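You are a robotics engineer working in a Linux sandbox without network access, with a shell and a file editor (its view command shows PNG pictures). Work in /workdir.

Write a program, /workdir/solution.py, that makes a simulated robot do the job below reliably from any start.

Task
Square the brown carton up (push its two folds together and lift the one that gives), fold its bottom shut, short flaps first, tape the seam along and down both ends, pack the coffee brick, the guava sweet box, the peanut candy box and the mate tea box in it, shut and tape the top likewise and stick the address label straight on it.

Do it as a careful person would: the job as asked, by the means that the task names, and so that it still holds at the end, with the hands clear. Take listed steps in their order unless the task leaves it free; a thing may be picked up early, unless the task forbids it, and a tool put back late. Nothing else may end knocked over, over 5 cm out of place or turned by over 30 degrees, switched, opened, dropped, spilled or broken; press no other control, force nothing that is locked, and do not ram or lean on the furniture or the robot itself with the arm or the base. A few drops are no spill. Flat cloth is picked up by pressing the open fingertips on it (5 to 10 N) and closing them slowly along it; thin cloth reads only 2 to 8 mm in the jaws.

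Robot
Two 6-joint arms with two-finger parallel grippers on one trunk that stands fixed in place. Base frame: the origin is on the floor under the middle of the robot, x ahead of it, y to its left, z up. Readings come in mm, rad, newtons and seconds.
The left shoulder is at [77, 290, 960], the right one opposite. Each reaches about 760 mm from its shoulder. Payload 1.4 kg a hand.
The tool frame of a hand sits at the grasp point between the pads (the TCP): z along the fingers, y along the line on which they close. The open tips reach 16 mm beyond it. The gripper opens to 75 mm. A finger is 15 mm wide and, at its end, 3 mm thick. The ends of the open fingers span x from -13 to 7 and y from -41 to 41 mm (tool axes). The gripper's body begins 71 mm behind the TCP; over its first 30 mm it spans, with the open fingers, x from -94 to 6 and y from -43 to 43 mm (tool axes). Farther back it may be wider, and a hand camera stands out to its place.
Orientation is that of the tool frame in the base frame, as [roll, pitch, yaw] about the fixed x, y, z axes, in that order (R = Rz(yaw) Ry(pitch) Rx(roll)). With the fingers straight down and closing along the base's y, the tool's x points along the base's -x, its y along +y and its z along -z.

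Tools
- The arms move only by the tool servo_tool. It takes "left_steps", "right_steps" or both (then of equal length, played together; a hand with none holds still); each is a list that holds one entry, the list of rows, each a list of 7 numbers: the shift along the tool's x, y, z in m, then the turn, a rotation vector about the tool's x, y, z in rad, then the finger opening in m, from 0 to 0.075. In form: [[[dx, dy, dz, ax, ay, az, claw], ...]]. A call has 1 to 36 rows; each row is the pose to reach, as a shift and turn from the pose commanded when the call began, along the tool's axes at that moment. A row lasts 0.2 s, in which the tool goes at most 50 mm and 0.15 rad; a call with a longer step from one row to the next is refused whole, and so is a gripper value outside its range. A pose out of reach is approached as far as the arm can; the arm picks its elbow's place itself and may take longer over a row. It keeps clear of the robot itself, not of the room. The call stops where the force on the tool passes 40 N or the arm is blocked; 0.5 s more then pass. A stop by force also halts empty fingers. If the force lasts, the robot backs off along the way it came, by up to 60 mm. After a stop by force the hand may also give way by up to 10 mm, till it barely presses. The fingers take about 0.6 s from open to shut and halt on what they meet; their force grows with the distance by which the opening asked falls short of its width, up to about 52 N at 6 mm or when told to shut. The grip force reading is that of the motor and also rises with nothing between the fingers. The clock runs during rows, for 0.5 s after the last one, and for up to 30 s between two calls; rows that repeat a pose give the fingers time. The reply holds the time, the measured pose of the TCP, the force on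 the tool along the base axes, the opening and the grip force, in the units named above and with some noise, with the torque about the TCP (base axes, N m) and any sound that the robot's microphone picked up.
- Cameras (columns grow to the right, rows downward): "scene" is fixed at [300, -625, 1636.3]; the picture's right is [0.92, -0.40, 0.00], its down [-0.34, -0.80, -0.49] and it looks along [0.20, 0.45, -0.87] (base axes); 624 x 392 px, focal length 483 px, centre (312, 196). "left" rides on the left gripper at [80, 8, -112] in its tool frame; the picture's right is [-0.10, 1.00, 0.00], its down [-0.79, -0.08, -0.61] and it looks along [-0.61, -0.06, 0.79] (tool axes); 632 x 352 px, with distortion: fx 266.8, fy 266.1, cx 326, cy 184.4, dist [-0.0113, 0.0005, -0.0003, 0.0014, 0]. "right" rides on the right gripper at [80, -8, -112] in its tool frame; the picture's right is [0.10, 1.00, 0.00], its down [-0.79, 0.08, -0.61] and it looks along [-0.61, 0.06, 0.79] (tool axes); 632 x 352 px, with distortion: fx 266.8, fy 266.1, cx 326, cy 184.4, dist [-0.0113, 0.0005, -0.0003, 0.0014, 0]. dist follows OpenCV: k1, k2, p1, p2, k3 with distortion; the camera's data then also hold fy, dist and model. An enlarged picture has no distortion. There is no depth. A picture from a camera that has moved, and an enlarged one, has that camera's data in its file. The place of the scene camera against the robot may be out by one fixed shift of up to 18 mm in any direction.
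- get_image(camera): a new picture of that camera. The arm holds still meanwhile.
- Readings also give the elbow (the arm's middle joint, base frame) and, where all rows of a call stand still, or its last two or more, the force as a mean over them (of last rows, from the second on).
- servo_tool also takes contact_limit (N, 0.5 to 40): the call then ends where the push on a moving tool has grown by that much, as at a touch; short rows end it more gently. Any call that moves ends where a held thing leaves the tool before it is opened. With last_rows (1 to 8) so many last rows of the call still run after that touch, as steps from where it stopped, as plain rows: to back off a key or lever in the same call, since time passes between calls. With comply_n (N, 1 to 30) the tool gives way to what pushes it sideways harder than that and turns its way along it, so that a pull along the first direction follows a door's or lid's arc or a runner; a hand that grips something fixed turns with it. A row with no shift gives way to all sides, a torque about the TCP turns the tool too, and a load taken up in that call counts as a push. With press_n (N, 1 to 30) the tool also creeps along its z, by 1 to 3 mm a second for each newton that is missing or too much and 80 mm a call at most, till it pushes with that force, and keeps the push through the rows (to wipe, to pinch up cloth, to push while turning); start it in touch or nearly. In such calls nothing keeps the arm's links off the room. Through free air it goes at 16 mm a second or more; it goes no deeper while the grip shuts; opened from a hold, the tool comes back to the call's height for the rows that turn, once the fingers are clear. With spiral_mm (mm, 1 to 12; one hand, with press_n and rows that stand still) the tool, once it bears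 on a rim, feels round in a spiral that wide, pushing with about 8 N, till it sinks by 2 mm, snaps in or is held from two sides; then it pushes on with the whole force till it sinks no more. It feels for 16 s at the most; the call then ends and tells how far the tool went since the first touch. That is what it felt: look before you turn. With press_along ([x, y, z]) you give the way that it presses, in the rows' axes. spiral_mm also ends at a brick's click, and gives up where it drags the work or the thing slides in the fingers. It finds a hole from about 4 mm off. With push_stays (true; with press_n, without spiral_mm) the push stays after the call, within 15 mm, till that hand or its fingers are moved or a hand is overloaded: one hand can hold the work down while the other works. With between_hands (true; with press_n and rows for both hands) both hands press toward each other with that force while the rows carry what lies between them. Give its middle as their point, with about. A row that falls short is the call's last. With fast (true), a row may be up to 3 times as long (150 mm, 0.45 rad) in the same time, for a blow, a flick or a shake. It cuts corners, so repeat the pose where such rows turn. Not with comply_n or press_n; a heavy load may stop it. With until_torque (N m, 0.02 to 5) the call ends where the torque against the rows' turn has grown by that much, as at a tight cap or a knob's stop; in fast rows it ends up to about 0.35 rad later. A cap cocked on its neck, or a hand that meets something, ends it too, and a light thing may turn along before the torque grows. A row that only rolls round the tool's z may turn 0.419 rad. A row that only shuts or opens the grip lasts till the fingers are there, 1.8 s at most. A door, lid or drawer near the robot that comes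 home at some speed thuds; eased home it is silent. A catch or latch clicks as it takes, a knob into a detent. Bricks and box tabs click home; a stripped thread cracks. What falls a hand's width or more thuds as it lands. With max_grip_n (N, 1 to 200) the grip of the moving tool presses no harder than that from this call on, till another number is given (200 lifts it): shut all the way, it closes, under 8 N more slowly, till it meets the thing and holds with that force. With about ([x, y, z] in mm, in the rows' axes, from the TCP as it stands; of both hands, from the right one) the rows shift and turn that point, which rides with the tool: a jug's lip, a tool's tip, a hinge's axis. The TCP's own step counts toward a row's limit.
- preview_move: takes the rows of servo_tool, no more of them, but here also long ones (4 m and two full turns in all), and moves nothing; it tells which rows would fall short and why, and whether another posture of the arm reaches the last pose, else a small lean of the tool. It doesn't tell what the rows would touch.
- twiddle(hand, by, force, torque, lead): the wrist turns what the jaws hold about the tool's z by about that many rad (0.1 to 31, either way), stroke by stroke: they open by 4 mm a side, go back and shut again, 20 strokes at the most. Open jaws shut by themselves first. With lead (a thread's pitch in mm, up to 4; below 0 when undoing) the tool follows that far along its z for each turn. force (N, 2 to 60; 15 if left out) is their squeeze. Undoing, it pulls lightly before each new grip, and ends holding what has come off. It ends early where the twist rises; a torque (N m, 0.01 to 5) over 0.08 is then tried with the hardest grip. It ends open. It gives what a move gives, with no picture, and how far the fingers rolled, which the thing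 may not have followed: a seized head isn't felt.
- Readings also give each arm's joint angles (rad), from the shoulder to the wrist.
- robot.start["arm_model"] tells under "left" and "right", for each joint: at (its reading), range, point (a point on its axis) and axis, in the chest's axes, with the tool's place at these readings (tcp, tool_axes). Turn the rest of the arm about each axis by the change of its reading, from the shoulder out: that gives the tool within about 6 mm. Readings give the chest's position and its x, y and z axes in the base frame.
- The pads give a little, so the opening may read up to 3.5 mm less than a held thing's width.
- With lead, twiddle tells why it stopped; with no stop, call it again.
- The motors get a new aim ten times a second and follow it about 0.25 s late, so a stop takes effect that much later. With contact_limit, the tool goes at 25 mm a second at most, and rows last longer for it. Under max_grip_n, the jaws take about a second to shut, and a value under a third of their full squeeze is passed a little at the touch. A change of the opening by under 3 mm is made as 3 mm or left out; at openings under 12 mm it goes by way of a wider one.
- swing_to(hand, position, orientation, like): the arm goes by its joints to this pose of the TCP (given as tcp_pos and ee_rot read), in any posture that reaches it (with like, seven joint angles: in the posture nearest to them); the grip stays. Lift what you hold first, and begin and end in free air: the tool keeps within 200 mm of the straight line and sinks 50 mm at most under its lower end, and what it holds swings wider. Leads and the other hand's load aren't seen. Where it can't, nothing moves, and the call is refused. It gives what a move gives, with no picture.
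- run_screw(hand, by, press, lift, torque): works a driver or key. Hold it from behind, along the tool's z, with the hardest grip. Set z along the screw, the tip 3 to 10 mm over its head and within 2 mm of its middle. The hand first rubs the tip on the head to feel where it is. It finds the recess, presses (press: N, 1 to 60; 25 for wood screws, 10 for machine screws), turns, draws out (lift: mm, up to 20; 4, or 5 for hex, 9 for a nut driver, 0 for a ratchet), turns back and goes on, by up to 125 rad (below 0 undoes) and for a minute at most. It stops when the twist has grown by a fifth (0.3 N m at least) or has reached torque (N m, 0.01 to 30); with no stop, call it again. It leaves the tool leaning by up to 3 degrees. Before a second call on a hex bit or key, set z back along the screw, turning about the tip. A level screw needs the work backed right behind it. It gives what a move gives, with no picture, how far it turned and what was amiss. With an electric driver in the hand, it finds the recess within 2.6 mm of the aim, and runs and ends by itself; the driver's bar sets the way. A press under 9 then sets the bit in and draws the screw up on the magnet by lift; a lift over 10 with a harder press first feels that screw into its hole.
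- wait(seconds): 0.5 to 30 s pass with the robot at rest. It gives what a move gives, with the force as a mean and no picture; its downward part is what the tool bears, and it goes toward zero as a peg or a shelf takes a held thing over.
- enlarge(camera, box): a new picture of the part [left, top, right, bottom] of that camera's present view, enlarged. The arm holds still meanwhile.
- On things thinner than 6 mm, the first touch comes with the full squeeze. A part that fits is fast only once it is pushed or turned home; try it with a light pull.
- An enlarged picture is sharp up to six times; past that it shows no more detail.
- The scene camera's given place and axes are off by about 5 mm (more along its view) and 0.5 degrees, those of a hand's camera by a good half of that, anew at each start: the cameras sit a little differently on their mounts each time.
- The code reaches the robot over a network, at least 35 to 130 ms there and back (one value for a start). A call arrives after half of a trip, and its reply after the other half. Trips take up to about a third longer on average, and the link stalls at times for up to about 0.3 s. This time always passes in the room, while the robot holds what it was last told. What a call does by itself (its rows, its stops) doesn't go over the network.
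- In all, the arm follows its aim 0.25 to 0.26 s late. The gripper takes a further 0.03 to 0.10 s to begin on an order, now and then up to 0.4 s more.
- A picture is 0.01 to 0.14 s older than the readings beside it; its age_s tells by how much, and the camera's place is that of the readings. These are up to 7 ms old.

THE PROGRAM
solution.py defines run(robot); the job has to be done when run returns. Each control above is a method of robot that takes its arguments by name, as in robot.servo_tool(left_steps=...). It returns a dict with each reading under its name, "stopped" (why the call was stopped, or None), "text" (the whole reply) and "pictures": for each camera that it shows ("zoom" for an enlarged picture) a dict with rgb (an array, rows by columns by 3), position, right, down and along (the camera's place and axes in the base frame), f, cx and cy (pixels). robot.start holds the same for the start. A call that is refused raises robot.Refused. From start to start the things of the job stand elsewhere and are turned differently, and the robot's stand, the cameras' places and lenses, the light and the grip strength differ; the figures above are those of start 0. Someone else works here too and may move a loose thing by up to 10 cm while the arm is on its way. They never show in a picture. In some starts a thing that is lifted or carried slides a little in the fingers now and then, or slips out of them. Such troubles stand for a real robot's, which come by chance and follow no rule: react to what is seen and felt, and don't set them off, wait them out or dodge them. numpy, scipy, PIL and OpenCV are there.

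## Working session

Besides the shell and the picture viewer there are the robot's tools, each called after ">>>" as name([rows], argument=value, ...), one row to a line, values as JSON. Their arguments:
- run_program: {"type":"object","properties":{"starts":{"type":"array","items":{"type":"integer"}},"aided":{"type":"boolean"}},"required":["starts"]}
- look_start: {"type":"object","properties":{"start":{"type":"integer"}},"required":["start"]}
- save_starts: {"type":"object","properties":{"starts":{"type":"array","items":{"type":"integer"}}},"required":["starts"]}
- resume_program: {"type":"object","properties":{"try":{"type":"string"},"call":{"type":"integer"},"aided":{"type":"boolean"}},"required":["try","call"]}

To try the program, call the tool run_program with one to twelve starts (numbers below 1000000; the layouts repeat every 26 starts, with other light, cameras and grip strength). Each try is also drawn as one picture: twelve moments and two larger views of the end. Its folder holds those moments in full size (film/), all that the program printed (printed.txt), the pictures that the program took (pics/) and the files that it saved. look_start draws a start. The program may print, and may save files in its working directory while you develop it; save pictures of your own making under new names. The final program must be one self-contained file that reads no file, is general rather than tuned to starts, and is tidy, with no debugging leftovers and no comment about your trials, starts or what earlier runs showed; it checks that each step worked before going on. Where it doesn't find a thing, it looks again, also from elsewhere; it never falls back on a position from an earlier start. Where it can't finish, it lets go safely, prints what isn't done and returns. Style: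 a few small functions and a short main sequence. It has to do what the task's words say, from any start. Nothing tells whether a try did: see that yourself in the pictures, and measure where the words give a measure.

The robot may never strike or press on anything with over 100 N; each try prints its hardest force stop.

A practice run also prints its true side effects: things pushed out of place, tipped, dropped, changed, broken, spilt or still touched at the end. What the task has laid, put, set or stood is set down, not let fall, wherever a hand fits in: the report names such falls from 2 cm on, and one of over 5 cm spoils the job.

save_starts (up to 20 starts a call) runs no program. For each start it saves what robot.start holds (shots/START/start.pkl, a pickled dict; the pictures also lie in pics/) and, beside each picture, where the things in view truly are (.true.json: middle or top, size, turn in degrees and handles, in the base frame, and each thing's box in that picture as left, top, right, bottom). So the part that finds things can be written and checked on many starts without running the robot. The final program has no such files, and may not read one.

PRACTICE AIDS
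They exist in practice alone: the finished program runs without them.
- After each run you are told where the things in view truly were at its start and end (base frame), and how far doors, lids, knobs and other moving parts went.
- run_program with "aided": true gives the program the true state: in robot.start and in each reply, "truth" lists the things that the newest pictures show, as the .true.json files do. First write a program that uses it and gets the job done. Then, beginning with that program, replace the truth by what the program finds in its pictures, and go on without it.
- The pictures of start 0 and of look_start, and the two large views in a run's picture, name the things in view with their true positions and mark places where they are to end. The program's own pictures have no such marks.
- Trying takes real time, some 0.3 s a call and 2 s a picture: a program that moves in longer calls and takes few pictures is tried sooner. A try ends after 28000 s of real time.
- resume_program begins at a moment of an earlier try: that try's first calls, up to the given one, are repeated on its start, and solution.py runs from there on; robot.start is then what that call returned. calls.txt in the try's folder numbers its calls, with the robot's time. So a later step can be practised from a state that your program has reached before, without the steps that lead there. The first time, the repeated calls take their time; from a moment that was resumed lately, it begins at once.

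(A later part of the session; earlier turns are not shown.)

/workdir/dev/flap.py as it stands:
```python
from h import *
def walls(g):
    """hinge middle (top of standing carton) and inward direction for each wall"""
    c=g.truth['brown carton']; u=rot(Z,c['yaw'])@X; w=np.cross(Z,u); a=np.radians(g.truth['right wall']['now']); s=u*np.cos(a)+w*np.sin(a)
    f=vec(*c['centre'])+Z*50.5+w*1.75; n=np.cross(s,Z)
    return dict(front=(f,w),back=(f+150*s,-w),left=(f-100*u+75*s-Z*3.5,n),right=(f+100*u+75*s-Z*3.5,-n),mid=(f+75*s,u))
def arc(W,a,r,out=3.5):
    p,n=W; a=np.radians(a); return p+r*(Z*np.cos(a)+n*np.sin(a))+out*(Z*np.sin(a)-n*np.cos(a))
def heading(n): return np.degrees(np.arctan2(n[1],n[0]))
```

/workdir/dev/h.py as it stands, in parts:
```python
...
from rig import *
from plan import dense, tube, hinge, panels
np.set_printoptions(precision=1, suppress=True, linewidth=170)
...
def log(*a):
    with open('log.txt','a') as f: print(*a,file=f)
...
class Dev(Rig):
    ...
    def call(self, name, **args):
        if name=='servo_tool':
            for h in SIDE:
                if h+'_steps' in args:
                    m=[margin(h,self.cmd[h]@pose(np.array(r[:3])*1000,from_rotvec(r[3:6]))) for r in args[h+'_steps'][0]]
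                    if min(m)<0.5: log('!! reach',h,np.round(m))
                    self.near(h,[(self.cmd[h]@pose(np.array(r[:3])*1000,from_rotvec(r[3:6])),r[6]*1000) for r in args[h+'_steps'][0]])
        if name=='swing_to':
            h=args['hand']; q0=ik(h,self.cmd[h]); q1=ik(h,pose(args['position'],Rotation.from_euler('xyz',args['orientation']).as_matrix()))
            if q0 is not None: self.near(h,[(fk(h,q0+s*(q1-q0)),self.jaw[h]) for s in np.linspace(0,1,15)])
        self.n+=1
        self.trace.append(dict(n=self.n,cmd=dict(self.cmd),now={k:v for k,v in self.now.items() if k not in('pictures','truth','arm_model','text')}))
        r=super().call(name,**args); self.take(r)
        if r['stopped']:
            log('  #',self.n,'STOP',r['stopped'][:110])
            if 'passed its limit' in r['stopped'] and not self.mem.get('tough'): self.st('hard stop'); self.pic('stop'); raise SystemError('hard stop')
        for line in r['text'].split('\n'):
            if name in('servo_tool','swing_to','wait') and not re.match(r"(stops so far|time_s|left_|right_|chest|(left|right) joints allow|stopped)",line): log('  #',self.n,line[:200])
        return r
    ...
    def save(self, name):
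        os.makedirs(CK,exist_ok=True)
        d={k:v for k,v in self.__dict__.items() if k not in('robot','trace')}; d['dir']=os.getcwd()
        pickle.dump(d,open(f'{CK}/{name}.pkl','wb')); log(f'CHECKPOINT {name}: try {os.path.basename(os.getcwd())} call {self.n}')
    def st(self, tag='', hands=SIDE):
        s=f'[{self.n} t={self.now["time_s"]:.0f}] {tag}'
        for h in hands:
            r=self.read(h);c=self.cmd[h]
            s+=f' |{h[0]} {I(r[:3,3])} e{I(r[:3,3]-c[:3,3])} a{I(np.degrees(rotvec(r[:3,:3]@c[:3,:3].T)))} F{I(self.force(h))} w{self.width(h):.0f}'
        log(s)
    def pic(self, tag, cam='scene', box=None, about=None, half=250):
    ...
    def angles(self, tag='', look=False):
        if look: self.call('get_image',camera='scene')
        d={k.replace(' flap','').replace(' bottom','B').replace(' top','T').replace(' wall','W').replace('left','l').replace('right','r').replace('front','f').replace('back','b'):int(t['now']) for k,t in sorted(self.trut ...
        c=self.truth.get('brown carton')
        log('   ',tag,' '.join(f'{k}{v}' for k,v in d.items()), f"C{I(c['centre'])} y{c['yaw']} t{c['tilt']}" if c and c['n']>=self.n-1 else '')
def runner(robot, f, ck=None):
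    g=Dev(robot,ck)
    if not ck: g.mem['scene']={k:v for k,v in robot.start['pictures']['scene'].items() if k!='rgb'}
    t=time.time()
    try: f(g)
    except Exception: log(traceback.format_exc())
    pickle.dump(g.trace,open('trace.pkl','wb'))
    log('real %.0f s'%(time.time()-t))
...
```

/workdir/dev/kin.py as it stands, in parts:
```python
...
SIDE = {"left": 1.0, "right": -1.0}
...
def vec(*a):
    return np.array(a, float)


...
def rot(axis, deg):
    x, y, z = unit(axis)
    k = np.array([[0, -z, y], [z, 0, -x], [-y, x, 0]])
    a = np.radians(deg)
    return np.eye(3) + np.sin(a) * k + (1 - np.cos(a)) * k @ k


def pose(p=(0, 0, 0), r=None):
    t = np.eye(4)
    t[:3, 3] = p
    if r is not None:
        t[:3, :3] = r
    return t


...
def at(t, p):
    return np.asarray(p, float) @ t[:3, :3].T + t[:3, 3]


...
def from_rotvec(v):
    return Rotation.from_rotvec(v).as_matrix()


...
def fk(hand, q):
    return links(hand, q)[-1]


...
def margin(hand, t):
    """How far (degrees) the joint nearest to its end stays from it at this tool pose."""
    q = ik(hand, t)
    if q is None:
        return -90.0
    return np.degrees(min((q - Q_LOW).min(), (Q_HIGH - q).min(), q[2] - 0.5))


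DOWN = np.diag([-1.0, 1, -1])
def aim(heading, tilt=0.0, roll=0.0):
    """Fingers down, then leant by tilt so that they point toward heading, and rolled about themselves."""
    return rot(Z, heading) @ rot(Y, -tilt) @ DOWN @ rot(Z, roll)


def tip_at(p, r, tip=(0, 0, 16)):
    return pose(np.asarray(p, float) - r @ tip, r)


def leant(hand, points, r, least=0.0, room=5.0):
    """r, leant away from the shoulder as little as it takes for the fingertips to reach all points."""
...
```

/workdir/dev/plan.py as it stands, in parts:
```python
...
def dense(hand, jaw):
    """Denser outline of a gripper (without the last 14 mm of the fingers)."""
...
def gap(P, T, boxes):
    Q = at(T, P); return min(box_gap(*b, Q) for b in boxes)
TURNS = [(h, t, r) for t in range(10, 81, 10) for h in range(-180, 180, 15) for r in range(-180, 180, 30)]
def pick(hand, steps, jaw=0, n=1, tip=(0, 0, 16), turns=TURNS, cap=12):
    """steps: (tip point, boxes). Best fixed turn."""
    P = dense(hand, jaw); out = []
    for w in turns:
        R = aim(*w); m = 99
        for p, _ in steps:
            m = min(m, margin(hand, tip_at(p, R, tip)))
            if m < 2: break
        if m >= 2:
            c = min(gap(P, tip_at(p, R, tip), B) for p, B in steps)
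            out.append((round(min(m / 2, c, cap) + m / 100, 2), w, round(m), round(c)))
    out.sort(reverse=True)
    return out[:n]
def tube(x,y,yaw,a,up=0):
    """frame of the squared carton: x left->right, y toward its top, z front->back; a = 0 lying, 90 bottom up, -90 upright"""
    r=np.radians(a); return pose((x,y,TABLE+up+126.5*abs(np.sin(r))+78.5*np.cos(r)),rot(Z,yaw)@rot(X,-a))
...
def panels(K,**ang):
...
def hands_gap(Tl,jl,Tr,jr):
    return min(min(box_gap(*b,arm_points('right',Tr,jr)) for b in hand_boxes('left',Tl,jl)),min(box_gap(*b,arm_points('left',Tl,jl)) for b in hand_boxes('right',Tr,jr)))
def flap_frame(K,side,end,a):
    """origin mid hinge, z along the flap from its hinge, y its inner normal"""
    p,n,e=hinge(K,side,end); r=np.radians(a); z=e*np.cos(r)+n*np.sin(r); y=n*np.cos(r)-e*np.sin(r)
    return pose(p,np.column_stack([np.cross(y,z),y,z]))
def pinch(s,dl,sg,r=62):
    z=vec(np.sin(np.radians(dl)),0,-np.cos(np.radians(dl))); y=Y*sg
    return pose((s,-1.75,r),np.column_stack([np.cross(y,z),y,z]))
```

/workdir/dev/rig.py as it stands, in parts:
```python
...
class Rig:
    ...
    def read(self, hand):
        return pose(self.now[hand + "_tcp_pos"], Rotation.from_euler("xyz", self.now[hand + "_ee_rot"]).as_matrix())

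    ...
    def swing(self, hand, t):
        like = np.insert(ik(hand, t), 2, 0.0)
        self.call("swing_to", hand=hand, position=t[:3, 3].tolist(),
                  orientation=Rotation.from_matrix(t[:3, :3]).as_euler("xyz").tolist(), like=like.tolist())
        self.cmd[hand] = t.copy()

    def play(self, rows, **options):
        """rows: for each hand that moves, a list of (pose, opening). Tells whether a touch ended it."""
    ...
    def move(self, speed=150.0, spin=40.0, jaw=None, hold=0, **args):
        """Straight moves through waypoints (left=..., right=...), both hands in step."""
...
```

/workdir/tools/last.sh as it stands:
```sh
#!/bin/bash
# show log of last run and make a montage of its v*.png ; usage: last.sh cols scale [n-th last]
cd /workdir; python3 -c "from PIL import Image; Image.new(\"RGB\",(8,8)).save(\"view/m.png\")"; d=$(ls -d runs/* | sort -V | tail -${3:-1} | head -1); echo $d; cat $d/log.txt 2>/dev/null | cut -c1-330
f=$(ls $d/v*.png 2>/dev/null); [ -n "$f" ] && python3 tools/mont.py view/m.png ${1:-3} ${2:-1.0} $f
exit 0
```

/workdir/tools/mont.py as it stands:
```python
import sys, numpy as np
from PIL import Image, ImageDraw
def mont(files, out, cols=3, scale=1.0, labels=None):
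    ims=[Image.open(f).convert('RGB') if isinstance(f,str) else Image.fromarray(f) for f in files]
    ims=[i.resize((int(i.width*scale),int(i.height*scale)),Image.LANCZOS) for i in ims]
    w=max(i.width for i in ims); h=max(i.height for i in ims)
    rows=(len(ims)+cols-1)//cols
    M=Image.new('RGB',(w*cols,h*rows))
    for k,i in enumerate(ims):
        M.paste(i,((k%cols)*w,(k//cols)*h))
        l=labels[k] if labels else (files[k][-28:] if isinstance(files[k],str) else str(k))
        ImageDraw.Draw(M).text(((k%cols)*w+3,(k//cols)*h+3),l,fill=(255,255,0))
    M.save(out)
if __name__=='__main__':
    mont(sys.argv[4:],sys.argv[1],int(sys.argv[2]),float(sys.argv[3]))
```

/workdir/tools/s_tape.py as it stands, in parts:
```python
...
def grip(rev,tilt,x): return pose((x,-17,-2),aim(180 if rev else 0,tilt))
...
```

View /workdir/view/m.png

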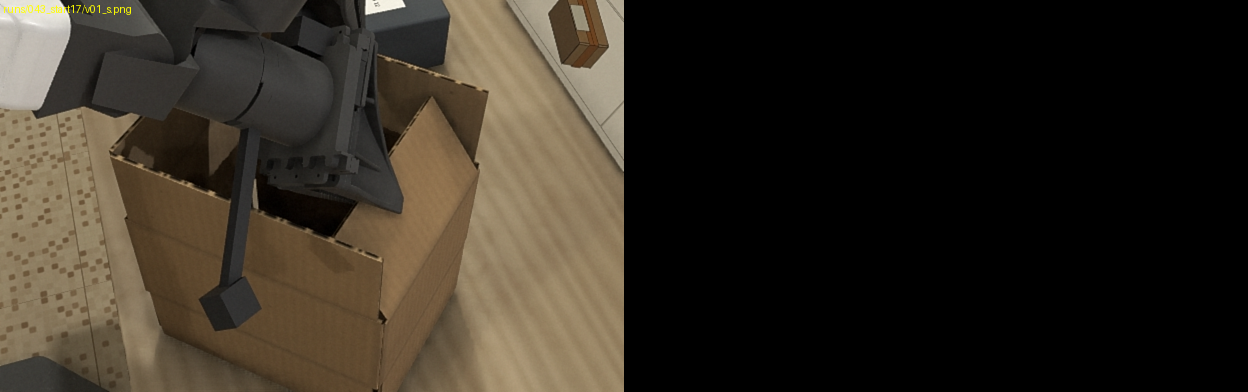

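```bash
cd /workdir
cat >> dev/plan.py <<'E'
def short_stroke(K,side,end,sg,dl,s,lean,dl2,r=44,turn=50,top=140,jaw=44):
    """(flap angle, pose, jaw) of a pinch-fold-push stroke"""
    def T(a,h,d,w):
        R=(flap_frame(K,side,end,h)@pinch(0,d,sg))[:3,:3]; return tip_at(at(flap_frame(K,side,end,a),(s,-3.5,r)),R,vec(0,-sg*w/2,16))
    out=[(a,T(a,a,dl,3.5),0) for a in np.arange(0,turn+1,10)]
    out+=[(turn,T(turn,turn,dl,jaw),jaw)]
    for a in np.arange(turn+10,top+1,10):
        k=min(1,(a-turn)/50); out.append((a,T(a,turn+k*(lean-turn),dl+k*(dl2-dl),jaw),jaw))
    return out
E
cat > /tmp/s.py <<'E'
import sys,pickle; sys.path.insert(0,'/workdir/dev')
from plan import *
K=tube(452,-196,-42,90); P={0:dense('right',4),44:dense('right',44)}
for side in 'rl':
  out=[]
  for sg in (1,-1):
   for dl in range(-30,31,15):
    for s in range(-45,46,15):
      for lean,dl2 in ((0,0),(20,0),(10,dl/3),(-15,0)):
        m=c1=99
        for a,T,j in short_stroke(K,side,'B',sg,dl,s,lean,dl2)[::2]+short_stroke(K,side,'B',sg,dl,s,lean,dl2)[-1:]:
            m=min(m,margin('right',T))
            if m<0: break
            B=panels(K,**{side+'B':a,'rB':a if side=='r' else 85}); B.pop(side+'B'); c1=min(c1,gap(P[j],T,[b for k,b in B.items() if 'T' not in k]))
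            if c1<-1: break
        if m>0: out.append((round(min(m,c1),1),sg,dl,s,lean,dl2,round(m),round(c1)))
  out.sort(reverse=True); print(side)
  for o in out[:5]: print(o)
E
time python3 /tmp/s.py
```

```text
r
(np.float64(3.1), 1, 15, -30, 0, 0, 10, 3)
(np.float64(3.0), 1, 15, -30, 20, 0, 10, 3)
(np.float64(2.8), 1, 15, -30, 10, 5.0, 10, 3)
(np.float64(0.2), 1, 30, -15, 0, 0, 11, 0)
(np.float64(-0.3), 1, 30, 15, 0, 0, 5, 0)
l
(np.float64(0.2), -1, -30, 15, 0, 0, 8, 0)
(np.float64(0.2), -1, -30, 15, -15, 0, 8, 0)
(np.float64(-0.1), -1, -30, -30, 0, 0, 8, 0)
(np.float64(-0.1), -1, -30, -30, -15, 0, 9, 0)
(np.float64(-0.9), -1, -30, 0, 10, -10.0, 8, -1)
real	0m2.897s
user	0m2.733s
sys	0m0.098s
```

```bash
cd /workdir && cat >> dev/flap.py <<'E'
from plan import *
def standing(g):
    g.call('get_image',camera='scene'); c=g.truth['brown carton']; R=rot(Z,c['yaw']); a=np.radians(g.truth['right wall']['now'])
    p=vec(*c['centre'])+R@vec(75*np.cos(a),76.75,0)
    return tube(p[0],p[1],c['yaw'],90)
def stroke(g,hand,rows,**k):
    g.play({hand:[(T,j) for a,T,j in rows]},**k)
E
cat > solution.py <<'E'
import sys; sys.path.insert(0,'/workdir/dev')
from flap import *
def fold(g,side,*par):
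    K=standing(g); S=short_stroke(K,side,'B',*par); T0=S[0][1]
    g.swing('right',pose(Z*45)@T0); g.go('right',pose(Z*45)@T0,jaw=40); g.go('right',T0,speed=60); g.grip('right',0); g.angles('pinched',look=True)
    for part in (S[1:6],S[6:7],S[7:11],S[11:14],S[14:]):
        for a,T,j in part: g.go('right',T,jaw=j,spin=35) if len(part)==1 else None
        if len(part)>1: g.go('right',[T for a,T,j in part],spin=35,speed=60)
        g.st(part[-1][0],['right']); g.angles(look=True)
    g.pic('s',about=K[:3,3]+Z*50,half=150)
    g.go('right',[T for a,T,j in S[-2:9:-1]]+[pose(Z*90)@S[10][1]],speed=80); g.angles('free',look=True)
def main(g):
    g.go('left',pose(Z*45)@g.cmd['left'],jaw=25) if g.grip('left',25) is not None else None; g.swing('left',tip_at((380,150,950),DOWN))
    fold(g,'r',1,15,-30,10,0); g.save('f1')
    fold(g,'l',-1,-30,15,0,0); g.save('f2')
def run(robot): runner(robot,main,'pin0')
E
python3 tools/dry.py 17 pin0
```

```text
!! swing margin right [500.86643110384796, -277.394525302791, 1017.954813220625]
!! reach right [-4.]
!! reach right [21. 19. 18. 16. 16. 15. 12.  8.  4.  1. -4. -8.]
dry ok, sim time 36
```

```bash
cd /workdir && python3 - <<'E'
s=open('solution.py').read()
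s=s.replace("def fold(g","def above(T,d):\n    p=at(T,(0,0,16))+Z*d; return tip_at(p,leant('right',p,T[:3,:3],room=8))\ndef fold(g")
s=s.replace("pose(Z*45)@T0","above(T0,48)").replace("pose(Z*90)@S[10][1]","above(S[10][1],90)")
open('solution.py','w').write(s)
E
python3 tools/dry.py 17 pin0
```

```text
dry ok, sim time 36
```

>>> resume_program(try="042_start17", call=88, aided=true)

```text
start 17: the program ran to its end; ended at 135 s after 41 calls; force stops 0; side effects: none; picture: runs/044_start17/film.png
truly, at the start (base frame, mm): brown carton middle [487.0, -77.0, 742.0], turned -91.0 degrees; coffee brick middle [372.0, 210.0, 764.0], turned -85.0 degrees; brown carton inside top [442.0, -76.0, 818.0], turned -91.0 degrees; guava sweet box middle [378.0, 110.0, 761.0], turned -90.0 degrees; peanut candy box middle [458.0, 214.0, 763.0], turned -88.0 degrees; mate tea box middle [464.0, 115.0, 764.0], turned -84.0 degrees; address label middle [576.0, 105.0, 815.0], turned -91.0 degrees; pantry tray middle [418.0, 162.0, 746.0], turned -87.0 degrees; brown carton left bottom flap middle [403.0, -50.0, 748.0], turned to 0.0 degrees (shut 90.0, open 0.0); brown carton front bottom flap middle [398.0, -75.0, 742.0], turned to 0.0 degrees (shut 90.0, open 0.0); label feeder middle [609.0, 105.0, 777.0], turned -91.0 degrees; brown carton left wall middle [487.0, -52.0, 748.0], turned to 2.0 degrees (shut 90.0, open 0.0); brown carton back bottom flap middle [395.0, -225.0, 751.0], turned to 0.0 degrees (shut 90.0, open 0.0); brown carton right bottom flap middle [398.0, -250.0, 744.0], turned to -0.0 degrees (shut 90.0, open 0.0); brown carton left top flap middle [572.0, -54.0, 748.0], turned to 0.0 degrees (shut 90.0, open 0.0); brown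 carton back wall middle [484.0, -227.0, 751.0], turned to 178.0 degrees (shut 90.0, open 0.0)
truly, at the end (base frame, mm): brown carton middle [384.0, -233.0, 866.0], turned -47.0 degrees; coffee brick middle [372.0, 210.0, 764.0], turned -85.0 degrees; brown carton inside top [441.0, -181.0, 911.0], turned -47.0 degrees; guava sweet box middle [378.0, 110.0, 761.0], turned -90.0 degrees; peanut candy box middle [458.0, 214.0, 763.0], turned -88.0 degrees; mate tea box middle [464.0, 115.0, 764.0], turned -84.0 degrees; address label middle [576.0, 105.0, 815.0], turned -91.0 degrees; brown carton left bottom flap middle [385.0, -122.0, 949.0], turned to 21.8 degrees (shut 90.0, open 0.0); brown carton front bottom flap middle [384.0, -234.0, 955.0], turned to -1.5 degrees (shut 90.0, open 0.0); brown carton back bottom flap middle [507.0, -138.0, 955.0], turned to -1.4 degrees (shut 90.0, open 0.0); brown carton left wall middle [376.0, -111.0, 866.0], turned to 84.7 degrees (shut 90.0, open 0.0); brown carton right bottom flap middle [505.0, -249.0, 949.0], turned to 22.5 degrees (shut 90.0, open 0.0); brown carton back wall middle [506.0, -139.0, 866.0], turned to 95.3 degrees (shut 90.0, open 0.0); pantry tray middle [418.0, 162.0, 746.0], turned -87.0 degrees; brown carton left top flap middle [376.0, -111.0, 782.0], turned to 0.0 degrees (shut 90.0, open 0.0); brown carton right wall middle [514.0, -261.0, 866.0], turned to 84.7 degrees (shut 90.0, open 0.0)
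truly, parts that move: brown carton left bottom flap turns from 90 (shut) to 0 (open) degrees: 0 at the start, 0 to 49.4 on the way, 21.8 at the end; brown carton front bottom flap turns from 90 (shut) to 0 (open) degrees: 0 at the start, -2.6 to 0.1 on the way, -1.5 at the end; brown carton left wall turns from 90 (shut) to 0 (open) degrees: 2 at the start, 2 to 88.4 on the way, 84.7 at the end; brown carton back bottom flap turns from 90 (shut) to 0 (open) degrees: 0 at the start, -3.2 to 0 on the way, -1.4 at the end; brown carton right bottom flap turns from 90 (shut) to 0 (open) degrees: -0 at the start, -0.9 to 51.1 on the way, 22.5 at the end; brown carton left top flap turns from 90 (shut) to 0 (open) degrees: 0 at the start, 0 to 0 on the way, 0 at the end; brown carton back wall turns from 90 (shut) to 0 (open) degrees: 178 at the start, 91.6 to 178 on the way, 95.3 at the end; brown carton right wall turns from 90 (shut) to 0 (open) degrees: 79.7 at the start, 79.7 to 88.4 on the way, 84.7 at the end
```

```bash
cd /workdir && tools/last.sh 2 1.0
```

```text
runs/044_start17
    pinched bB-1 bW98 fB0 fT1 lB0 rB0 rT0 rW81 C(387,-241,867) y-39.0 t90
[98 t=107] 50 |r (463,-253,956) e(-3,-6,3) a(-2,1,0) F(-1,1,5) w3
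     bB-2 bW94 fB0 fT0 lB0 lW85 rB51 rT0 rW85 C(388,-245,869) y-40.0 t87
[100 t=108] 50 |r (458,-241,942) e(2,-3,5) a(-1,-1,0) F(-1,-1,3) w44
     bB-1 bW95 fB0 fT0 lB0 lW84 rB39 rT0 rW84 C(379,-235,866) y-42.0 t90
[102 t=111] 90 |r (457,-230,929) e(8,-3,4) a(-1,-2,0) F(-2,0,0) w44
     bB-1 bW97 fB0 fT0 lB0 lW82 rB23 rT0 rW82 C(359,-205,866) y-44.0 t90
[104 t=112] 120 |r (461,-237,918) e(7,-6,11) a(-2,-3,0) F(1,1,14) w44
     bB-1 bW98 fB0 fT0 lB0 lW82 rB27 rT0 rW82 C(361,-209,871) y-44.0 t90
[106 t=114] 140 |r (474,-252,912) e(14,-16,18) a(-5,-4,0) F(1,-2,19) w44
     bB-3 bT0 bW97 fB0 fT0 lB0 rB39 rT0 rW82 C(374,-224,882) y-44.0 t89
    free bB-1 bW97 fB0 fT1 lB0 lW82 rB22 rT0 rW82 C(347,-197,866) y-46.0 t90
CHECKPOINT f1: try 044_start17 call 110
    pinched bB-1 bW96 fB0 fT1 lB2 lT0 lW83 rB22 rW83 C(347,-195,866) y-45.0 t90
[117 t=125] 50 |r (362,-126,950) e(9,-1,-2) a(-1,-4,0) F(-1,1,0) w3
     bB-1 bW91 fB-2 fT1 lB49 lT0 lW88 rB22 rW88 C(361,-203,870) y-48.0 t91
[119 t=127] 50 |r (361,-132,941) e(-1,3,4) a(1,0,-1) F(-2,1,3) w45
     bB-1 bW95 fB-2 fT1 lB34 lT0 lW84 rB22 rW84 C(362,-208,866) y-50.0 t90
[121 t=129] 90 |r (372,-134,931) e(-3,5,2) a(2,1,1) F(-2,-1,0) w45
     bB-1 bT0 bW95 fB-1 fT1 lB22 lT0 lW85 rB22 rW85 C(378,-222,866) y-49.0 t90
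[123 t=131] 120 |r (367,-134,918) e(-5,0,8) a(1,1,0) F(2,2,17) w45
     bB-1 bW95 fB-1 fT3 lB23 lT0 lW85 rB22 rW85 C(375,-224,868) y-49.0 t90
[125 t=132] 140 |r (352,-121,912) e(-14,6,14) a(3,3,0) F(-1,3,25) w46
     bB-1 bW94 fB-1 fT5 lB35 lT0 lW85 rB22 rW85 C(361,-211,880) y-49.0 t91
    free bB-1 bT0 bW95 fB-1 fT1 lB21 lT0 lW84 rB22 rW84 C(384,-233,866) y-47.0 t90
CHECKPOINT f2: try 044_start17 call 129
real 57 s
```

View /workdir/view/m.png

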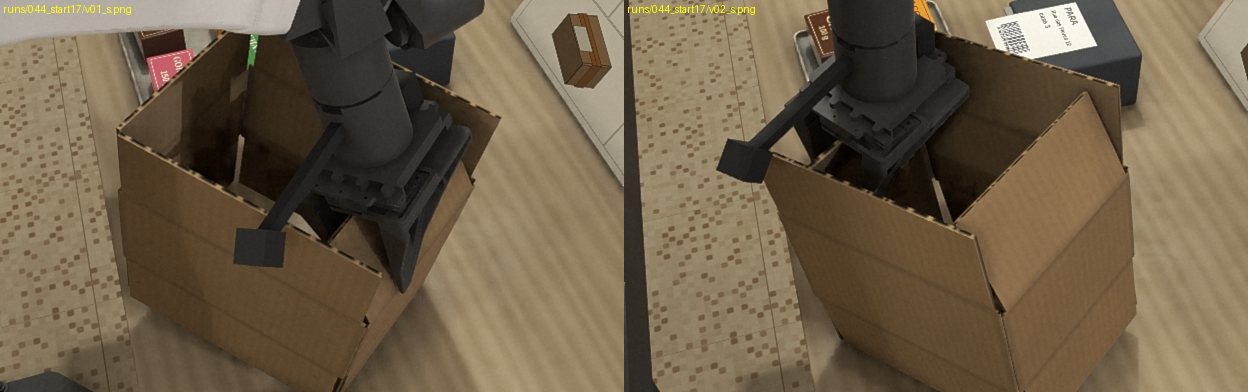

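```bash
cd /workdir
cat >> dev/plan.py <<'E'
def on_flap(K,side,end,a,r=50,s=0,off=7): return at(flap_frame(K,side,end,a),(s,-off,r))
def near_panels(K,end,skip=(),**ang): return [b for k,b in panels(K,**ang).items() if k[1] in (end,'W') and k not in skip]
E
cat > /tmp/s.py <<'E'
import sys,pickle; sys.path.insert(0,'/workdir/dev')
from plan import *
K=tube(445,-185,-47,90)
for hand,side in (('left','l'),('right','r')):
  for A in ((20,60,100),(100,140)):
    st=[(on_flap(K,side,'B',a),near_panels(K,'B',**{side+'B':a})) for a in A]
    print(hand,A,pick(hand,st,n=5))
for hand,side in (('left','b'),('right','f')):
    st=[(on_flap(K,side,'B',a,r=55),near_panels(K,'B',lB=85,rB=85,**{side+'B':a})) for a in (0,45,90)]
    print(hand,side,pick(hand,st,n=5))
E
time python3 /tmp/s.py
```

```text
left (20, 60, 100) [(np.float64(9.16), (-75, 30, 60), 30, 9), (np.float64(8.45), (-15, 30, -60), 23, 8), (np.float64(8.26), (-45, 40, 0), 39, 8), (np.float64(7.91), (-60, 40, 0), 39, 8), (np.float64(7.65), (-30, 40, 0), 35, 7)]
left (100, 140) [(np.float64(2.22), (-45, 20, 90), 4, 2), (np.float64(0.81), (-75, 40, 30), 43, 0), (np.float64(0.8), (-15, 30, -60), 23, 1), (np.float64(0.6), (-45, 20, -90), 16, 0), (np.float64(0.44), (-45, 40, 30), 42, 0)]
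right (20, 60, 100) [(np.float64(5.09), (60, 30, 0), 23, 5), (np.float64(4.47), (75, 40, 30), 12, 4), (np.float64(4.25), (75, 30, 0), 11, 4), (np.float64(3.78), (60, 20, 0), 12, 4), (np.float64(3.14), (75, 30, 30), 6, 3)]
right (100, 140) [(np.float64(8.9), (-30, 20, -150), 17, 12), (np.float64(8.48), (-45, 20, 0), 27, 8), (np.float64(8.13), (-15, 20, -120), 31, 8), (np.float64(8.04), (-30, 20, 0), 33, 8), (np.float64(8.0), (-60, 20, 0), 20, 8)]
left b [(np.float64(3.98), (-90, 60, 0), 13, 4), (np.float64(3.15), (-75, 70, 0), 50, 3), (np.float64(3.06), (-75, 60, -30), 31, 3), (np.float64(3.0), (-90, 70, 0), 35, 3), (np.float64(2.92), (-75, 60, -90), 36, 3)]
right f [(np.float64(8.82), (45, 40, 90), 47, 8), (np.float64(8.6), (45, 50, 90), 46, 8), (np.float64(8.51), (30, 50, 90), 36, 8), (np.float64(7.42), (60, 50, 90), 40, 7), (np.float64(7.35), (60, 40, 120), 37, 7)]
real	0m4.118s
user	0m4.127s
sys	0m0.043s
```

```bash
cd /workdir && cat > solution.py <<'E'
import sys; sys.path.insert(0,'/workdir/dev')
from flap import *
def main(g):
    K=standing(g); W=dict(left=aim(-45,35,0),right=aim(60,25,0)); S=dict(left='l',right='r')
    def P(h,a,r=52,off=7): return tip_at(on_flap(K,S[h],'B',a,r,off=off),W[h])
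    def up(h,T,d): p=at(T,(0,0,16))+Z*d; return tip_at(p,leant(h,p,T[:3,:3],room=8))
    for h in SIDE: g.swing(h,up(h,P(h,22,off=22),50))
    g.move(**{h:up(h,P(h,22,off=22),50) for h in SIDE},jaw=dict(left=0,right=0)); g.move(**{h:P(h,22,off=22) for h in SIDE})
    for A in ((30,40,50,60),(70,80,90,100)):
        g.move(**{h:[P(h,a) for a in A] for h in SIDE},speed=60); g.st(A[-1]); g.angles(look=True)
    W['right']=aim(-15,12,-100); W['left']=aim(-45,25,0)
    for A in ((100,110,120,130),(138,146)):
        g.go('right',[P('right',a,48) for a in A],speed=60); g.st(A[-1]); g.angles(look=True)
    g.go('right',[P('right',a,48) for a in (130,115,100)],speed=60)
    for A in ((100,110,120,130),(138,146)):
        g.go('left',[P('left',a,48) for a in A],speed=60); g.st(A[-1]); g.angles(look=True)
    g.pic('s',about=K[:3,3]+Z*50,half=150)
    g.move(**{h:[P(h,a,48) for a in ((130,110,90,60) if h=='left' else (100,100,90,60))]+[up(h,P(h,60),70)] for h in SIDE},speed=80); g.angles('free',look=True); g.save('f3')
    K=standing(g); W=dict(left=aim(-85,55,0),right=aim(45,40,90)); S=dict(left='b',right='f')
    g.move(**{h:[up(h,P(h,0,58,off=25),45),P(h,0,58,off=25)] for h in SIDE})
    for A in ((0,10,20,30),(40,50,60),(70,80,92)):
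        g.move(**{h:[P(h,a,58 if a<50 else 48) for a in A] for h in SIDE},speed=60); g.st(A[-1]); g.angles(look=True)
    g.pic('s',about=K[:3,3]+Z*50,half=150); g.save('f4')
    g.move(**{h:[P(h,70),P(h,50),P(h,30,off=25)] for h in SIDE},speed=60); g.angles('free',look=True)
def run(robot): runner(robot,main,'f2')
E
python3 tools/dry.py 17 f2
```

```text
!! reach left [ 13. -90. -90.  -1.   8.]
!! reach left [  8.   0. -90. -90. -90. -90. -90. -90.  -3.   6.  12.  16.]
!! reach left [19. 21. 23. 24. 25. 26. 27. 27. 27. 27. 27. 26. 25. 24. 22. 20. 17. 14.  8.  0.]
dry ok, sim time 30
```

```bash
cd /workdir && python3 - <<'E'
s=open('solution.py').read()
s=s.replace("    g.move(**{h:[up(h,P(h,0,58,off=25),45),P(h,0,58,off=25)] for h in SIDE})","""    for h in SIDE: g.swing(h,up(h,P(h,0,58,off=22),42))
    g.move(**{h:P(h,0,58,off=22) for h in SIDE})""").replace("left=aim(-85,55,0)","left=aim(-78,60,0)").replace("P(h,30,off=25)","P(h,30,off=12)")
open('solution.py','w').write(s)
E
python3 tools/dry.py 17 f2
```

```text
!! reach left [ 13. -90. -90.  -1.   8.]
!! reach left [  8.   0. -90. -90. -90. -90. -90. -90.  -3.   6.  12.  16.]
dry ok, sim time 30
```

```bash
cd /workdir && sed -i "s/W\['left'\]=aim(-45,25,0)/W['left']=aim(-47,32,0)/" solution.py && python3 tools/dry.py 17 f2
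```

```text
dry ok, sim time 30
```

>>> resume_program(try="044_start17", call=129, aided=true)

```text
start 17: the program ran to its end; ended at 136 s after 2 calls; force stops 0; side effects: none; picture: runs/045_start17/film.png
truly, at the start (base frame, mm): brown carton middle [487.0, -77.0, 742.0], turned -91.0 degrees; coffee brick middle [372.0, 210.0, 764.0], turned -85.0 degrees; brown carton inside top [442.0, -76.0, 818.0], turned -91.0 degrees; guava sweet box middle [378.0, 110.0, 761.0], turned -90.0 degrees; peanut candy box middle [458.0, 214.0, 763.0], turned -88.0 degrees; mate tea box middle [464.0, 115.0, 764.0], turned -84.0 degrees; address label middle [576.0, 105.0, 815.0], turned -91.0 degrees; pantry tray middle [418.0, 162.0, 746.0], turned -87.0 degrees; brown carton left bottom flap middle [403.0, -50.0, 748.0], turned to 0.0 degrees (shut 90.0, open 0.0); brown carton front bottom flap middle [398.0, -75.0, 742.0], turned to 0.0 degrees (shut 90.0, open 0.0); label feeder middle [609.0, 105.0, 777.0], turned -91.0 degrees; brown carton left wall middle [487.0, -52.0, 748.0], turned to 2.0 degrees (shut 90.0, open 0.0); brown carton back bottom flap middle [395.0, -225.0, 751.0], turned to 0.0 degrees (shut 90.0, open 0.0); brown carton right bottom flap middle [398.0, -250.0, 744.0], turned to -0.0 degrees (shut 90.0, open 0.0); brown carton left top flap middle [572.0, -54.0, 748.0], turned to 0.0 degrees (shut 90.0, open 0.0); brown carton back wall middle [484.0, -227.0, 751.0], turned to 178.0 degrees (shut 90.0, open 0.0)
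truly, at the end (base frame, mm): brown carton middle [384.0, -233.0, 866.0], turned -47.0 degrees; coffee brick middle [372.0, 210.0, 764.0], turned -85.0 degrees; brown carton inside top [441.0, -181.0, 911.0], turned -47.0 degrees; guava sweet box middle [378.0, 110.0, 761.0], turned -90.0 degrees; peanut candy box middle [458.0, 214.0, 763.0], turned -88.0 degrees; mate tea box middle [464.0, 115.0, 764.0], turned -84.0 degrees; address label middle [576.0, 105.0, 815.0], turned -91.0 degrees; brown carton left bottom flap middle [385.0, -122.0, 949.0], turned to 21.8 degrees (shut 90.0, open 0.0); brown carton front bottom flap middle [384.0, -234.0, 955.0], turned to -1.5 degrees (shut 90.0, open 0.0); brown carton back bottom flap middle [507.0, -138.0, 955.0], turned to -1.4 degrees (shut 90.0, open 0.0); brown carton left wall middle [376.0, -111.0, 866.0], turned to 84.7 degrees (shut 90.0, open 0.0); brown carton right bottom flap middle [505.0, -249.0, 949.0], turned to 22.5 degrees (shut 90.0, open 0.0); brown carton back wall middle [506.0, -139.0, 866.0], turned to 95.3 degrees (shut 90.0, open 0.0); pantry tray middle [418.0, 162.0, 746.0], turned -87.0 degrees; brown carton left top flap middle [376.0, -111.0, 782.0], turned to 0.0 degrees (shut 90.0, open 0.0); brown carton right wall middle [514.0, -261.0, 866.0], turned to 84.7 degrees (shut 90.0, open 0.0)
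truly, parts that move: brown carton left bottom flap turns from 90 (shut) to 0 (open) degrees: 0 at the start, 0 to 49.4 on the way, 21.8 at the end; brown carton front bottom flap turns from 90 (shut) to 0 (open) degrees: 0 at the start, -2.6 to 0.1 on the way, -1.5 at the end; brown carton left wall turns from 90 (shut) to 0 (open) degrees: 2 at the start, 2 to 88.4 on the way, 84.7 at the end; brown carton back bottom flap turns from 90 (shut) to 0 (open) degrees: 0 at the start, -3.2 to 0 on the way, -1.4 at the end; brown carton right bottom flap turns from 90 (shut) to 0 (open) degrees: -0 at the start, -0.9 to 51.1 on the way, 22.5 at the end; brown carton left top flap turns from 90 (shut) to 0 (open) degrees: 0 at the start, 0 to 0 on the way, 0 at the end; brown carton back wall turns from 90 (shut) to 0 (open) degrees: 178 at the start, 91.6 to 178 on the way, 95.3 at the end; brown carton right wall turns from 90 (shut) to 0 (open) degrees: 79.7 at the start, 79.7 to 88.4 on the way, 84.7 at the end
```

```bash
cd /workdir && tools/last.sh 2 1.0
```

```text
runs/045_start17
Traceback (most recent call last):
  File "/workdir/dev/h.py", line 83, in runner
    try: f(g)
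         ~^^^
  File "solution.py", line 7, in main
    for h in SIDE: g.swing(h,up(h,P(h,22,off=22),50))
                   ~~~~~~~^^^^^^^^^^^^^^^^^^^^^^^^^^^
  File "/workdir/dev/rig.py", line 34, in swing
    self.call("swing_to", hand=hand, position=t[:3, 3].tolist(),
    ~~~~~~~~~^^^^^^^^^^^^^^^^^^^^^^^^^^^^^^^^^^^^^^^^^^^^^^^^^^^
  File "/workdir/dev/h.py", line 34, in call
    r=super().call(name,**args); self.take(r)
  File "/workdir/dev/rig.py", line 15, in call
    reply = getattr(self.robot, name)(**args)
Refused: it found no way there; nothing moved

real 1 s
```

View /workdir/view/m.png

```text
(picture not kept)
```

```bash
cd /workdir && sed -i "s/    for h in SIDE: g.swing(h,up(h,P(h,22,off=22),50))/    for h in ('right','left'): g.swing(h,up(h,P(h,22,off=22),55))/" solution.py && python3 tools/dry.py 17 f2
```

```text
dry ok, sim time 30
```

>>> resume_program(try="044_start17", call=129, aided=true)

```text
start 17: the program ran to its end; ended at 152 s after 23 calls; force stops 0; side effects: wj carton left bottom is still touched; wj carton right bottom is still touched; picture: runs/046_start17/film.png
truly, at the start (base frame, mm): brown carton middle [487.0, -77.0, 742.0], turned -91.0 degrees; coffee brick middle [372.0, 210.0, 764.0], turned -85.0 degrees; brown carton inside top [442.0, -76.0, 818.0], turned -91.0 degrees; guava sweet box middle [378.0, 110.0, 761.0], turned -90.0 degrees; peanut candy box middle [458.0, 214.0, 763.0], turned -88.0 degrees; mate tea box middle [464.0, 115.0, 764.0], turned -84.0 degrees; address label middle [576.0, 105.0, 815.0], turned -91.0 degrees; pantry tray middle [418.0, 162.0, 746.0], turned -87.0 degrees; brown carton left bottom flap middle [403.0, -50.0, 748.0], turned to 0.0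 degrees (shut 90.0, open 0.0); brown carton front bottom flap middle [398.0, -75.0, 742.0], turned to 0.0 degrees (shut 90.0, open 0.0); label feeder middle [609.0, 105.0, 777.0], turned -91.0 degrees; brown carton left wall middle [487.0, -52.0, 748.0], turned to 2.0 degrees (shut 90.0, open 0.0); brown carton back bottom flap middle [395.0, -225.0, 751.0], turned to 0.0 degrees (shut 90.0, open 0.0); brown carton right bottom flap middle [398.0, -250.0, 744.0], turned to -0.0 degrees (shut 90.0, open 0.0); brown carton left top flap middle [572.0, -54.0, 748.0], turned to 0.0 degrees (shut 90.0, open 0.0); brown carton back wall middle [484.0, -227.0, 751.0], turned to 178.0 degrees (shut 90.0, open 0.0)
truly, at the end (base frame, mm): brown carton middle [388.0, -233.0, 867.0], turned -48.0 degrees; coffee brick middle [372.0, 210.0, 764.0], turned -85.0 degrees; brown carton inside top [445.0, -182.0, 911.0], turned -48.0 degrees; guava sweet box middle [378.0, 110.0, 761.0], turned -90.0 degrees; peanut candy box middle [458.0, 214.0, 763.0], turned -88.0 degrees; mate tea box middle [464.0, 115.0, 764.0], turned -84.0 degrees; address label middle [576.0, 105.0, 815.0], turned -91.0 degrees; brown carton left bottom flap middle [403.0, -138.0, 919.0], turned to 81.7 degrees (shut 90.0, open 0.0); brown carton right bottom flap middle [496.0, -236.0, 936.0], turned to 53.7 degrees (shut 90.0, open 0.0); brown carton left wall middle [379.0, -109.0, 866.0], turned to 87.3 degrees (shut 90.0, open 0.0); brown carton front bottom flap middle [387.0, -234.0, 955.0], turned to -1.5 degrees (shut 90.0, open 0.0); brown carton right wall middle [516.0, -259.0, 867.0], turned to 87.3 degrees (shut 90.0, open 0.0); brown carton back bottom flap middle [507.0, -134.0, 955.0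], turned to -1.4 degrees (shut 90.0, open 0.0); brown carton back wall middle [506.0, -135.0, 867.0], turned to 92.7 degrees (shut 90.0, open 0.0); brown carton left top flap middle [379.0, -109.0, 782.0], turned to 0.0 degrees (shut 90.0, open 0.0); brown carton front top flap middle [388.0, -233.0, 778.0], turned to 0.4 degrees (shut 90.0, open 0.0)
truly, parts that move: brown carton left bottom flap turns from 90 (shut) to 0 (open) degrees: 0 at the start, 0 to 97.4 on the way, 81.7 at the end; brown carton front bottom flap turns from 90 (shut) to 0 (open) degrees: 0 at the start, -2.7 to 0 on the way, -1.5 at the end; brown carton left wall turns from 90 (shut) to 0 (open) degrees: 2 at the start, 2 to 87.4 on the way, 87.3 at the end; brown carton back bottom flap turns from 90 (shut) to 0 (open) degrees: 0 at the start, -2.4 to 0 on the way, -1.4 at the end; brown carton right bottom flap turns from 90 (shut) to 0 (open) degrees: -0 at the start, -0 to 89.8 on the way, 53.7 at the end; brown carton left top flap turns from 90 (shut) to 0 (open) degrees: 0 at the start, 0 to 0 on the way, 0 at the end; brown carton back wall turns from 90 (shut) to 0 (open) degrees: 178 at the start, 92.6 to 178 on the way, 92.7 at the end; brown carton right wall turns from 90 (shut) to 0 (open) degrees: 84.7 at the start, 84.7 to 87.4 on the way, 87.3 at the end
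```

```bash
cd /workdir && tools/last.sh 2 1.0
```

```text
runs/046_start17
[135 t=142] 60 |l (395,-135,962) e(-4,1,3) a(0,0,0) F(-4,4,3) w0 |r (486,-238,962) e(4,-3,2) a(-1,-1,1) F(3,-3,7) w0
     bB-2 bW95 fB-2 lB50 lT0 lW84 rB48 rT0 rW84 C(385,-229,866) y-47.0 t90
[137 t=144] 100 |l (405,-143,930) e(-1,1,6) a(0,0,0) F(-2,1,4) w0 |r (477,-229,930) e(3,-3,5) a(-1,-1,0) F(1,-2,4) w0
     bB-1 bW92 fB-1 lB92 lT0 lW87 rB89 rT0 rW87 C(388,-231,866) y-48.0 t90
  # 139 right hand out of reach, approached as far as the arm can: row 4 (row 4: the arm would meet the other arm; short by 1.0 mm and 0.122 rad)
[139 t=145] 130 |l (404,-142,928) e(-2,3,3) a(1,1,1) F(-4,1,2) w0 |r (485,-224,933) e(3,4,29) a(13,-2,-11) F(1,-4,6) w0
     bB-1 bW92 fB-1 lB97 lT0 lW87 rB87 rT0 rW87 C(388,-231,866) y-48.0 t90
  # 141 right hand out of reach, approached as far as the arm can: row 1 (row 1: the arm would meet the other arm; short by 7.0 mm and 0.0 rad)
[141 t=146] 146 |l (404,-142,927) e(-2,3,3) a(1,1,1) F(-3,2,2) w0 |r (485,-225,933) e(-3,9,40) a(12,-2,-11) F(2,-3,6) w0
     bB-1 bW92 fB-1 lB97 lT0 lW87 rB86 rT0 rW87 C(388,-231,866) y-48.0 t90
  # 144 left hand out of reach, approached as far as the arm can: row 1 (row 1: the arm would meet the other arm; short by 3.0 mm and 0.07 rad)
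[144 t=149] 130 |l (409,-148,936) e(10,-11,35) a(-3,-4,2) F(-8,5,11) w0 |r (486,-230,960) e(9,-8,33) a(8,-3,-10) F(8,-5,-11) w0
     bB-1 bW92 fB-1 fT0 lB84 lT0 lW87 rB56 rW87 C(388,-233,866) y-48.0 t90
[146 t=150] 146 |l (409,-149,933) e(16,-19,42) a(-5,-6,2) F(-6,3,14) w0 |r (482,-230,960) e(5,-7,32) a(8,-2,-10) F(7,-2,-10) w0
     bB-1 bW92 fB-1 fT0 lB86 lT0 lW87 rB58 rW87 C(388,-234,866) y-48.0 t90
  # 149 left hand out of reach, approached as far as the arm can: row 2 (row 2: the arm would meet the other arm; short by 3.0 mm and 0.0 rad)
    free bB-1 bW92 fB-1 fT0 lB81 lT0 lW87 rB53 rW87 C(388,-233,867) y-48.0 t90
CHECKPOINT f3: try 046_start17 call 150
Traceback (most recent call last):
  File "/workdir/dev/h.py", line 83, in runner
    try: f(g)
         ~^^^
  File "solution.py", line 20, in main
    for h in SIDE: g.swing(h,up(h,P(h,0,58,off=22),42))
                   ~~~~~~~^^^^^^^^^^^^^^^^^^^^^^^^^^^^^
  File "/workdir/dev/rig.py", line 34, in swing
    self.call("swing_to", hand=hand, position=t[:3, 3].tolist(),
    ~~~~~~~~~^^^^^^^^^^^^^^^^^^^^^^^^^^^^^^^^^^^^^^^^^^^^^^^^^^^
  File "/workdir/dev/h.py", line 34, in call
    r=super().call(name,**args); self.take(r)
  File "/workdir/dev/rig.py", line 15, in call
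    reply = getattr(self.robot, name)(**args)
Refused: it found no way there; nothing moved

real 25 s
```

View /workdir/view/m.png

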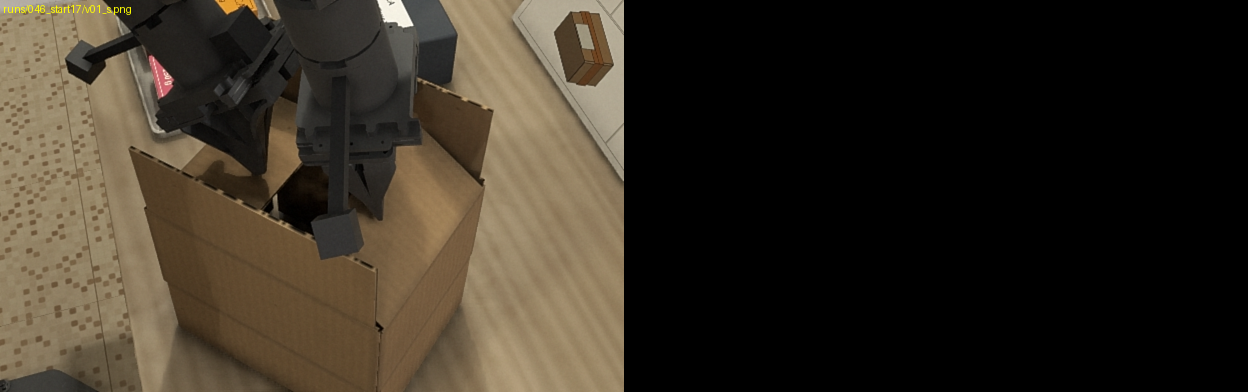

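```bash
cd /workdir
python3 - <<'E'
s=open('/workdir/dev/plan.py').read()
s=s.replace("turns=TURNS, cap=12):","turns=TURNS, cap=12, other=None):")
s=s.replace("""            out.append((round(min(m / 2, c, cap) + m / 100, 2), w, round(m), round(c)))""",
"""            o = 99
            if other and c > -2:
                o = min(hands_gap(*((tip_at(p, R, tip), jaw, *other) if hand == 'left' else (*other, tip_at(p, R, tip), jaw))) for p, _ in steps)
            out.append((float(round(min(m / 2, c, o / 2, cap) + m / 100, 1)), w, round(m), round(c), round(o)))""")
open('/workdir/dev/plan.py','w').write(s)
s=open('/workdir/dev/h.py').read()
s=s.replace("import dense, tube, hinge, panels","import dense, tube, hinge, panels, hands_gap")
s=s.replace("""        if name=='swing_to':
            h=""","""            n=max(len(args.get(h+'_steps',[[]])[0]) for h in SIDE)
            W={h:[(self.cmd[h]@pose(np.array(r[:3])*1000,from_rotvec(r[3:6])),r[6]*1000) for r in args[h+'_steps'][0]] if h+'_steps' in args else [(self.cmd[h],self.jaw[h])]*n for h in SIDE}
            if DRY:
                d=min(hands_gap(*a,*b) for a,b in zip(W['left'],W['right']))
                if d<12: log('!! hands',self.n+1,round(d))
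        if name=='swing_to':
            h=""")
s=s.replace("""for s in np.linspace(0,1,15)])
""","""for s in np.linspace(0,1,15)])
            if q0 is not None and DRY:
                d=min(hands_gap(*[v for k in SIDE for v in (fk(h,q0+s*(q1-q0)) if k==h else self.cmd[k],self.jaw[k])]) for s in np.linspace(0,1,9))
                if d<12: log('!! hands swing',self.n+1,round(d))
""")
open('/workdir/dev/h.py','w').write(s)
E
python3 tools/dry.py 17 f2
cat > /tmp/s.py <<'E'
import sys,pickle; sys.path.insert(0,'/workdir/dev')
from plan import *
K=tube(445,-185,-47,90)
print(flap_frame(K,'b','B',0)[:3,0],flap_frame(K,'f','B',0)[:3,0],flap_frame(K,'r','B',0)[:3,0],K[:3,0])
for hand,side in (('left','b'),('right','f')):
    print(hand,[(s,dl,sg,round(margin(hand,flap_frame(K,side,'B',0)@pinch(s,dl,sg)))) for sg in (1,-1) for s in (-60,60) for dl in (-50,-30,0,30,50) if margin(hand,flap_frame(K,side,'B',0)@pinch(s,dl,sg))>10])
E
python3 /tmp/s.py
```

```text
!! hands 139 -22
!! hands 141 -16
!! hands 143 -22
!! hands 144 -20
!! hands 146 -16
!! hands 149 -20
!! hands swing 152 -15
dry ok, sim time 30
[-0.68199836  0.7313537   0.        ] [ 0.68199836 -0.7313537   0.        ] [7.31353702e-01 6.81998360e-01 1.11022302e-16] [ 0.68199836 -0.7313537   0.        ]
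left [(60, -50, -1, 50)]
right [(-60, 0, 1, 11), (-60, 30, 1, 21), (-60, 50, 1, 23), (60, 30, 1, 31), (60, 50, 1, 45), (-60, 0, -1, 13), (-60, 30, -1, 22), (-60, 50, -1, 25)]
```

```bash
cd /workdir && cat > /tmp/s.py <<'E'
import sys,pickle; sys.path.insert(0,'/workdir/dev')
from plan import *
K=tube(445,-185,-47,90)
L=flap_frame(K,'b','B',0)@pinch(50,-50,-1)
T=[(h, t, r) for t in range(0, 61, 10) for h in range(-180, 180, 15) for r in range(-180, 180, 30)]
for A in ((20,55,90),(90,115,142),(20,55,90,115,142)):
  for s in (0,25):
    st=[(on_flap(K,'r','B',a,48,s),near_panels(K,'B',rB=a,lB=22,skip=['rB'] if a>100 else [])+([panels(K,rB=a)['rB']] if a>100 else [])) for a in A]
    print('right',A,s,pick('right',st,n=3,other=(L,4),turns=T))
for s,dl in ((70,20),(70,30),(40,15)):
    R=flap_frame(K,'f','B',0)@pinch(s,dl,1); print(margin('right',R))
    st=[(on_flap(K,'l','B',a,48),near_panels(K,'B',lB=a,rB=80)) for a in (20,55,90,115,142)]
    print('left',s,dl,pick('left',st,n=3,other=(R,4),turns=T))
E
python3 /tmp/s.py
```

```text
right (20, 55, 90) 0 [(5.8, (75, 40, 30), 12, 6, 77), (5.1, (60, 30, 0), 23, 5, 39), (4.8, (75, 40, 60), 9, 5, 110)]
right (20, 55, 90) 25 [(6.3, (75, 40, 0), 15, 6, 49), (4.2, (75, 30, 0), 9, 4, 28), (4.0, (60, 30, 90), 19, 4, 84)]
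right (90, 115, 142) 0 [(6.1, (45, 10, -60), 25, 6, 12), (5.9, (30, 10, -90), 12, 7, 12), (4.9, (60, 10, -60), 10, 6, 13)]
right (90, 115, 142) 25 [(5.5, (30, 30, -90), 13, 5, 17), (5.3, (45, 30, -60), 26, 5, 15), (5.2, (0, 20, 30), 36, 5, 37)]
right (20, 55, 90, 115, 142) 0 [(1.4, (15, 10, 60), 9, 1, 53), (1.1, (30, 10, -90), 8, 1, 10), (0.8, (30, 10, 60), 5, 1, 64)]
right (20, 55, 90, 115, 142) 25 [(1.3, (15, 10, 60), 4, 1, 29), (0.6, (60, 40, 0), 33, 0, 40), (0.4, (30, 20, 60), 21, 0, 58)]
22.406573276647883
left 70 20 [(1.1, (-60, 50, 0), 59, 0, 31), (0.6, (-45, 20, -90), 15, 0, 32), (0.5, (-15, 40, 0), 26, 0, 17)]
31.116714807874903
left 70 30 [(1.1, (-60, 50, 0), 59, 0, 30), (0.6, (-45, 20, -90), 15, 0, 12), (0.5, (-15, 40, 0), 26, 0, 8)]
18.610486174422025
left 40 15 [(1.1, (-60, 50, 0), 59, 0, 30), (0.6, (-45, 20, -90), 15, 0, 13), (0.5, (-15, 40, 0), 26, 0, 8)]
```

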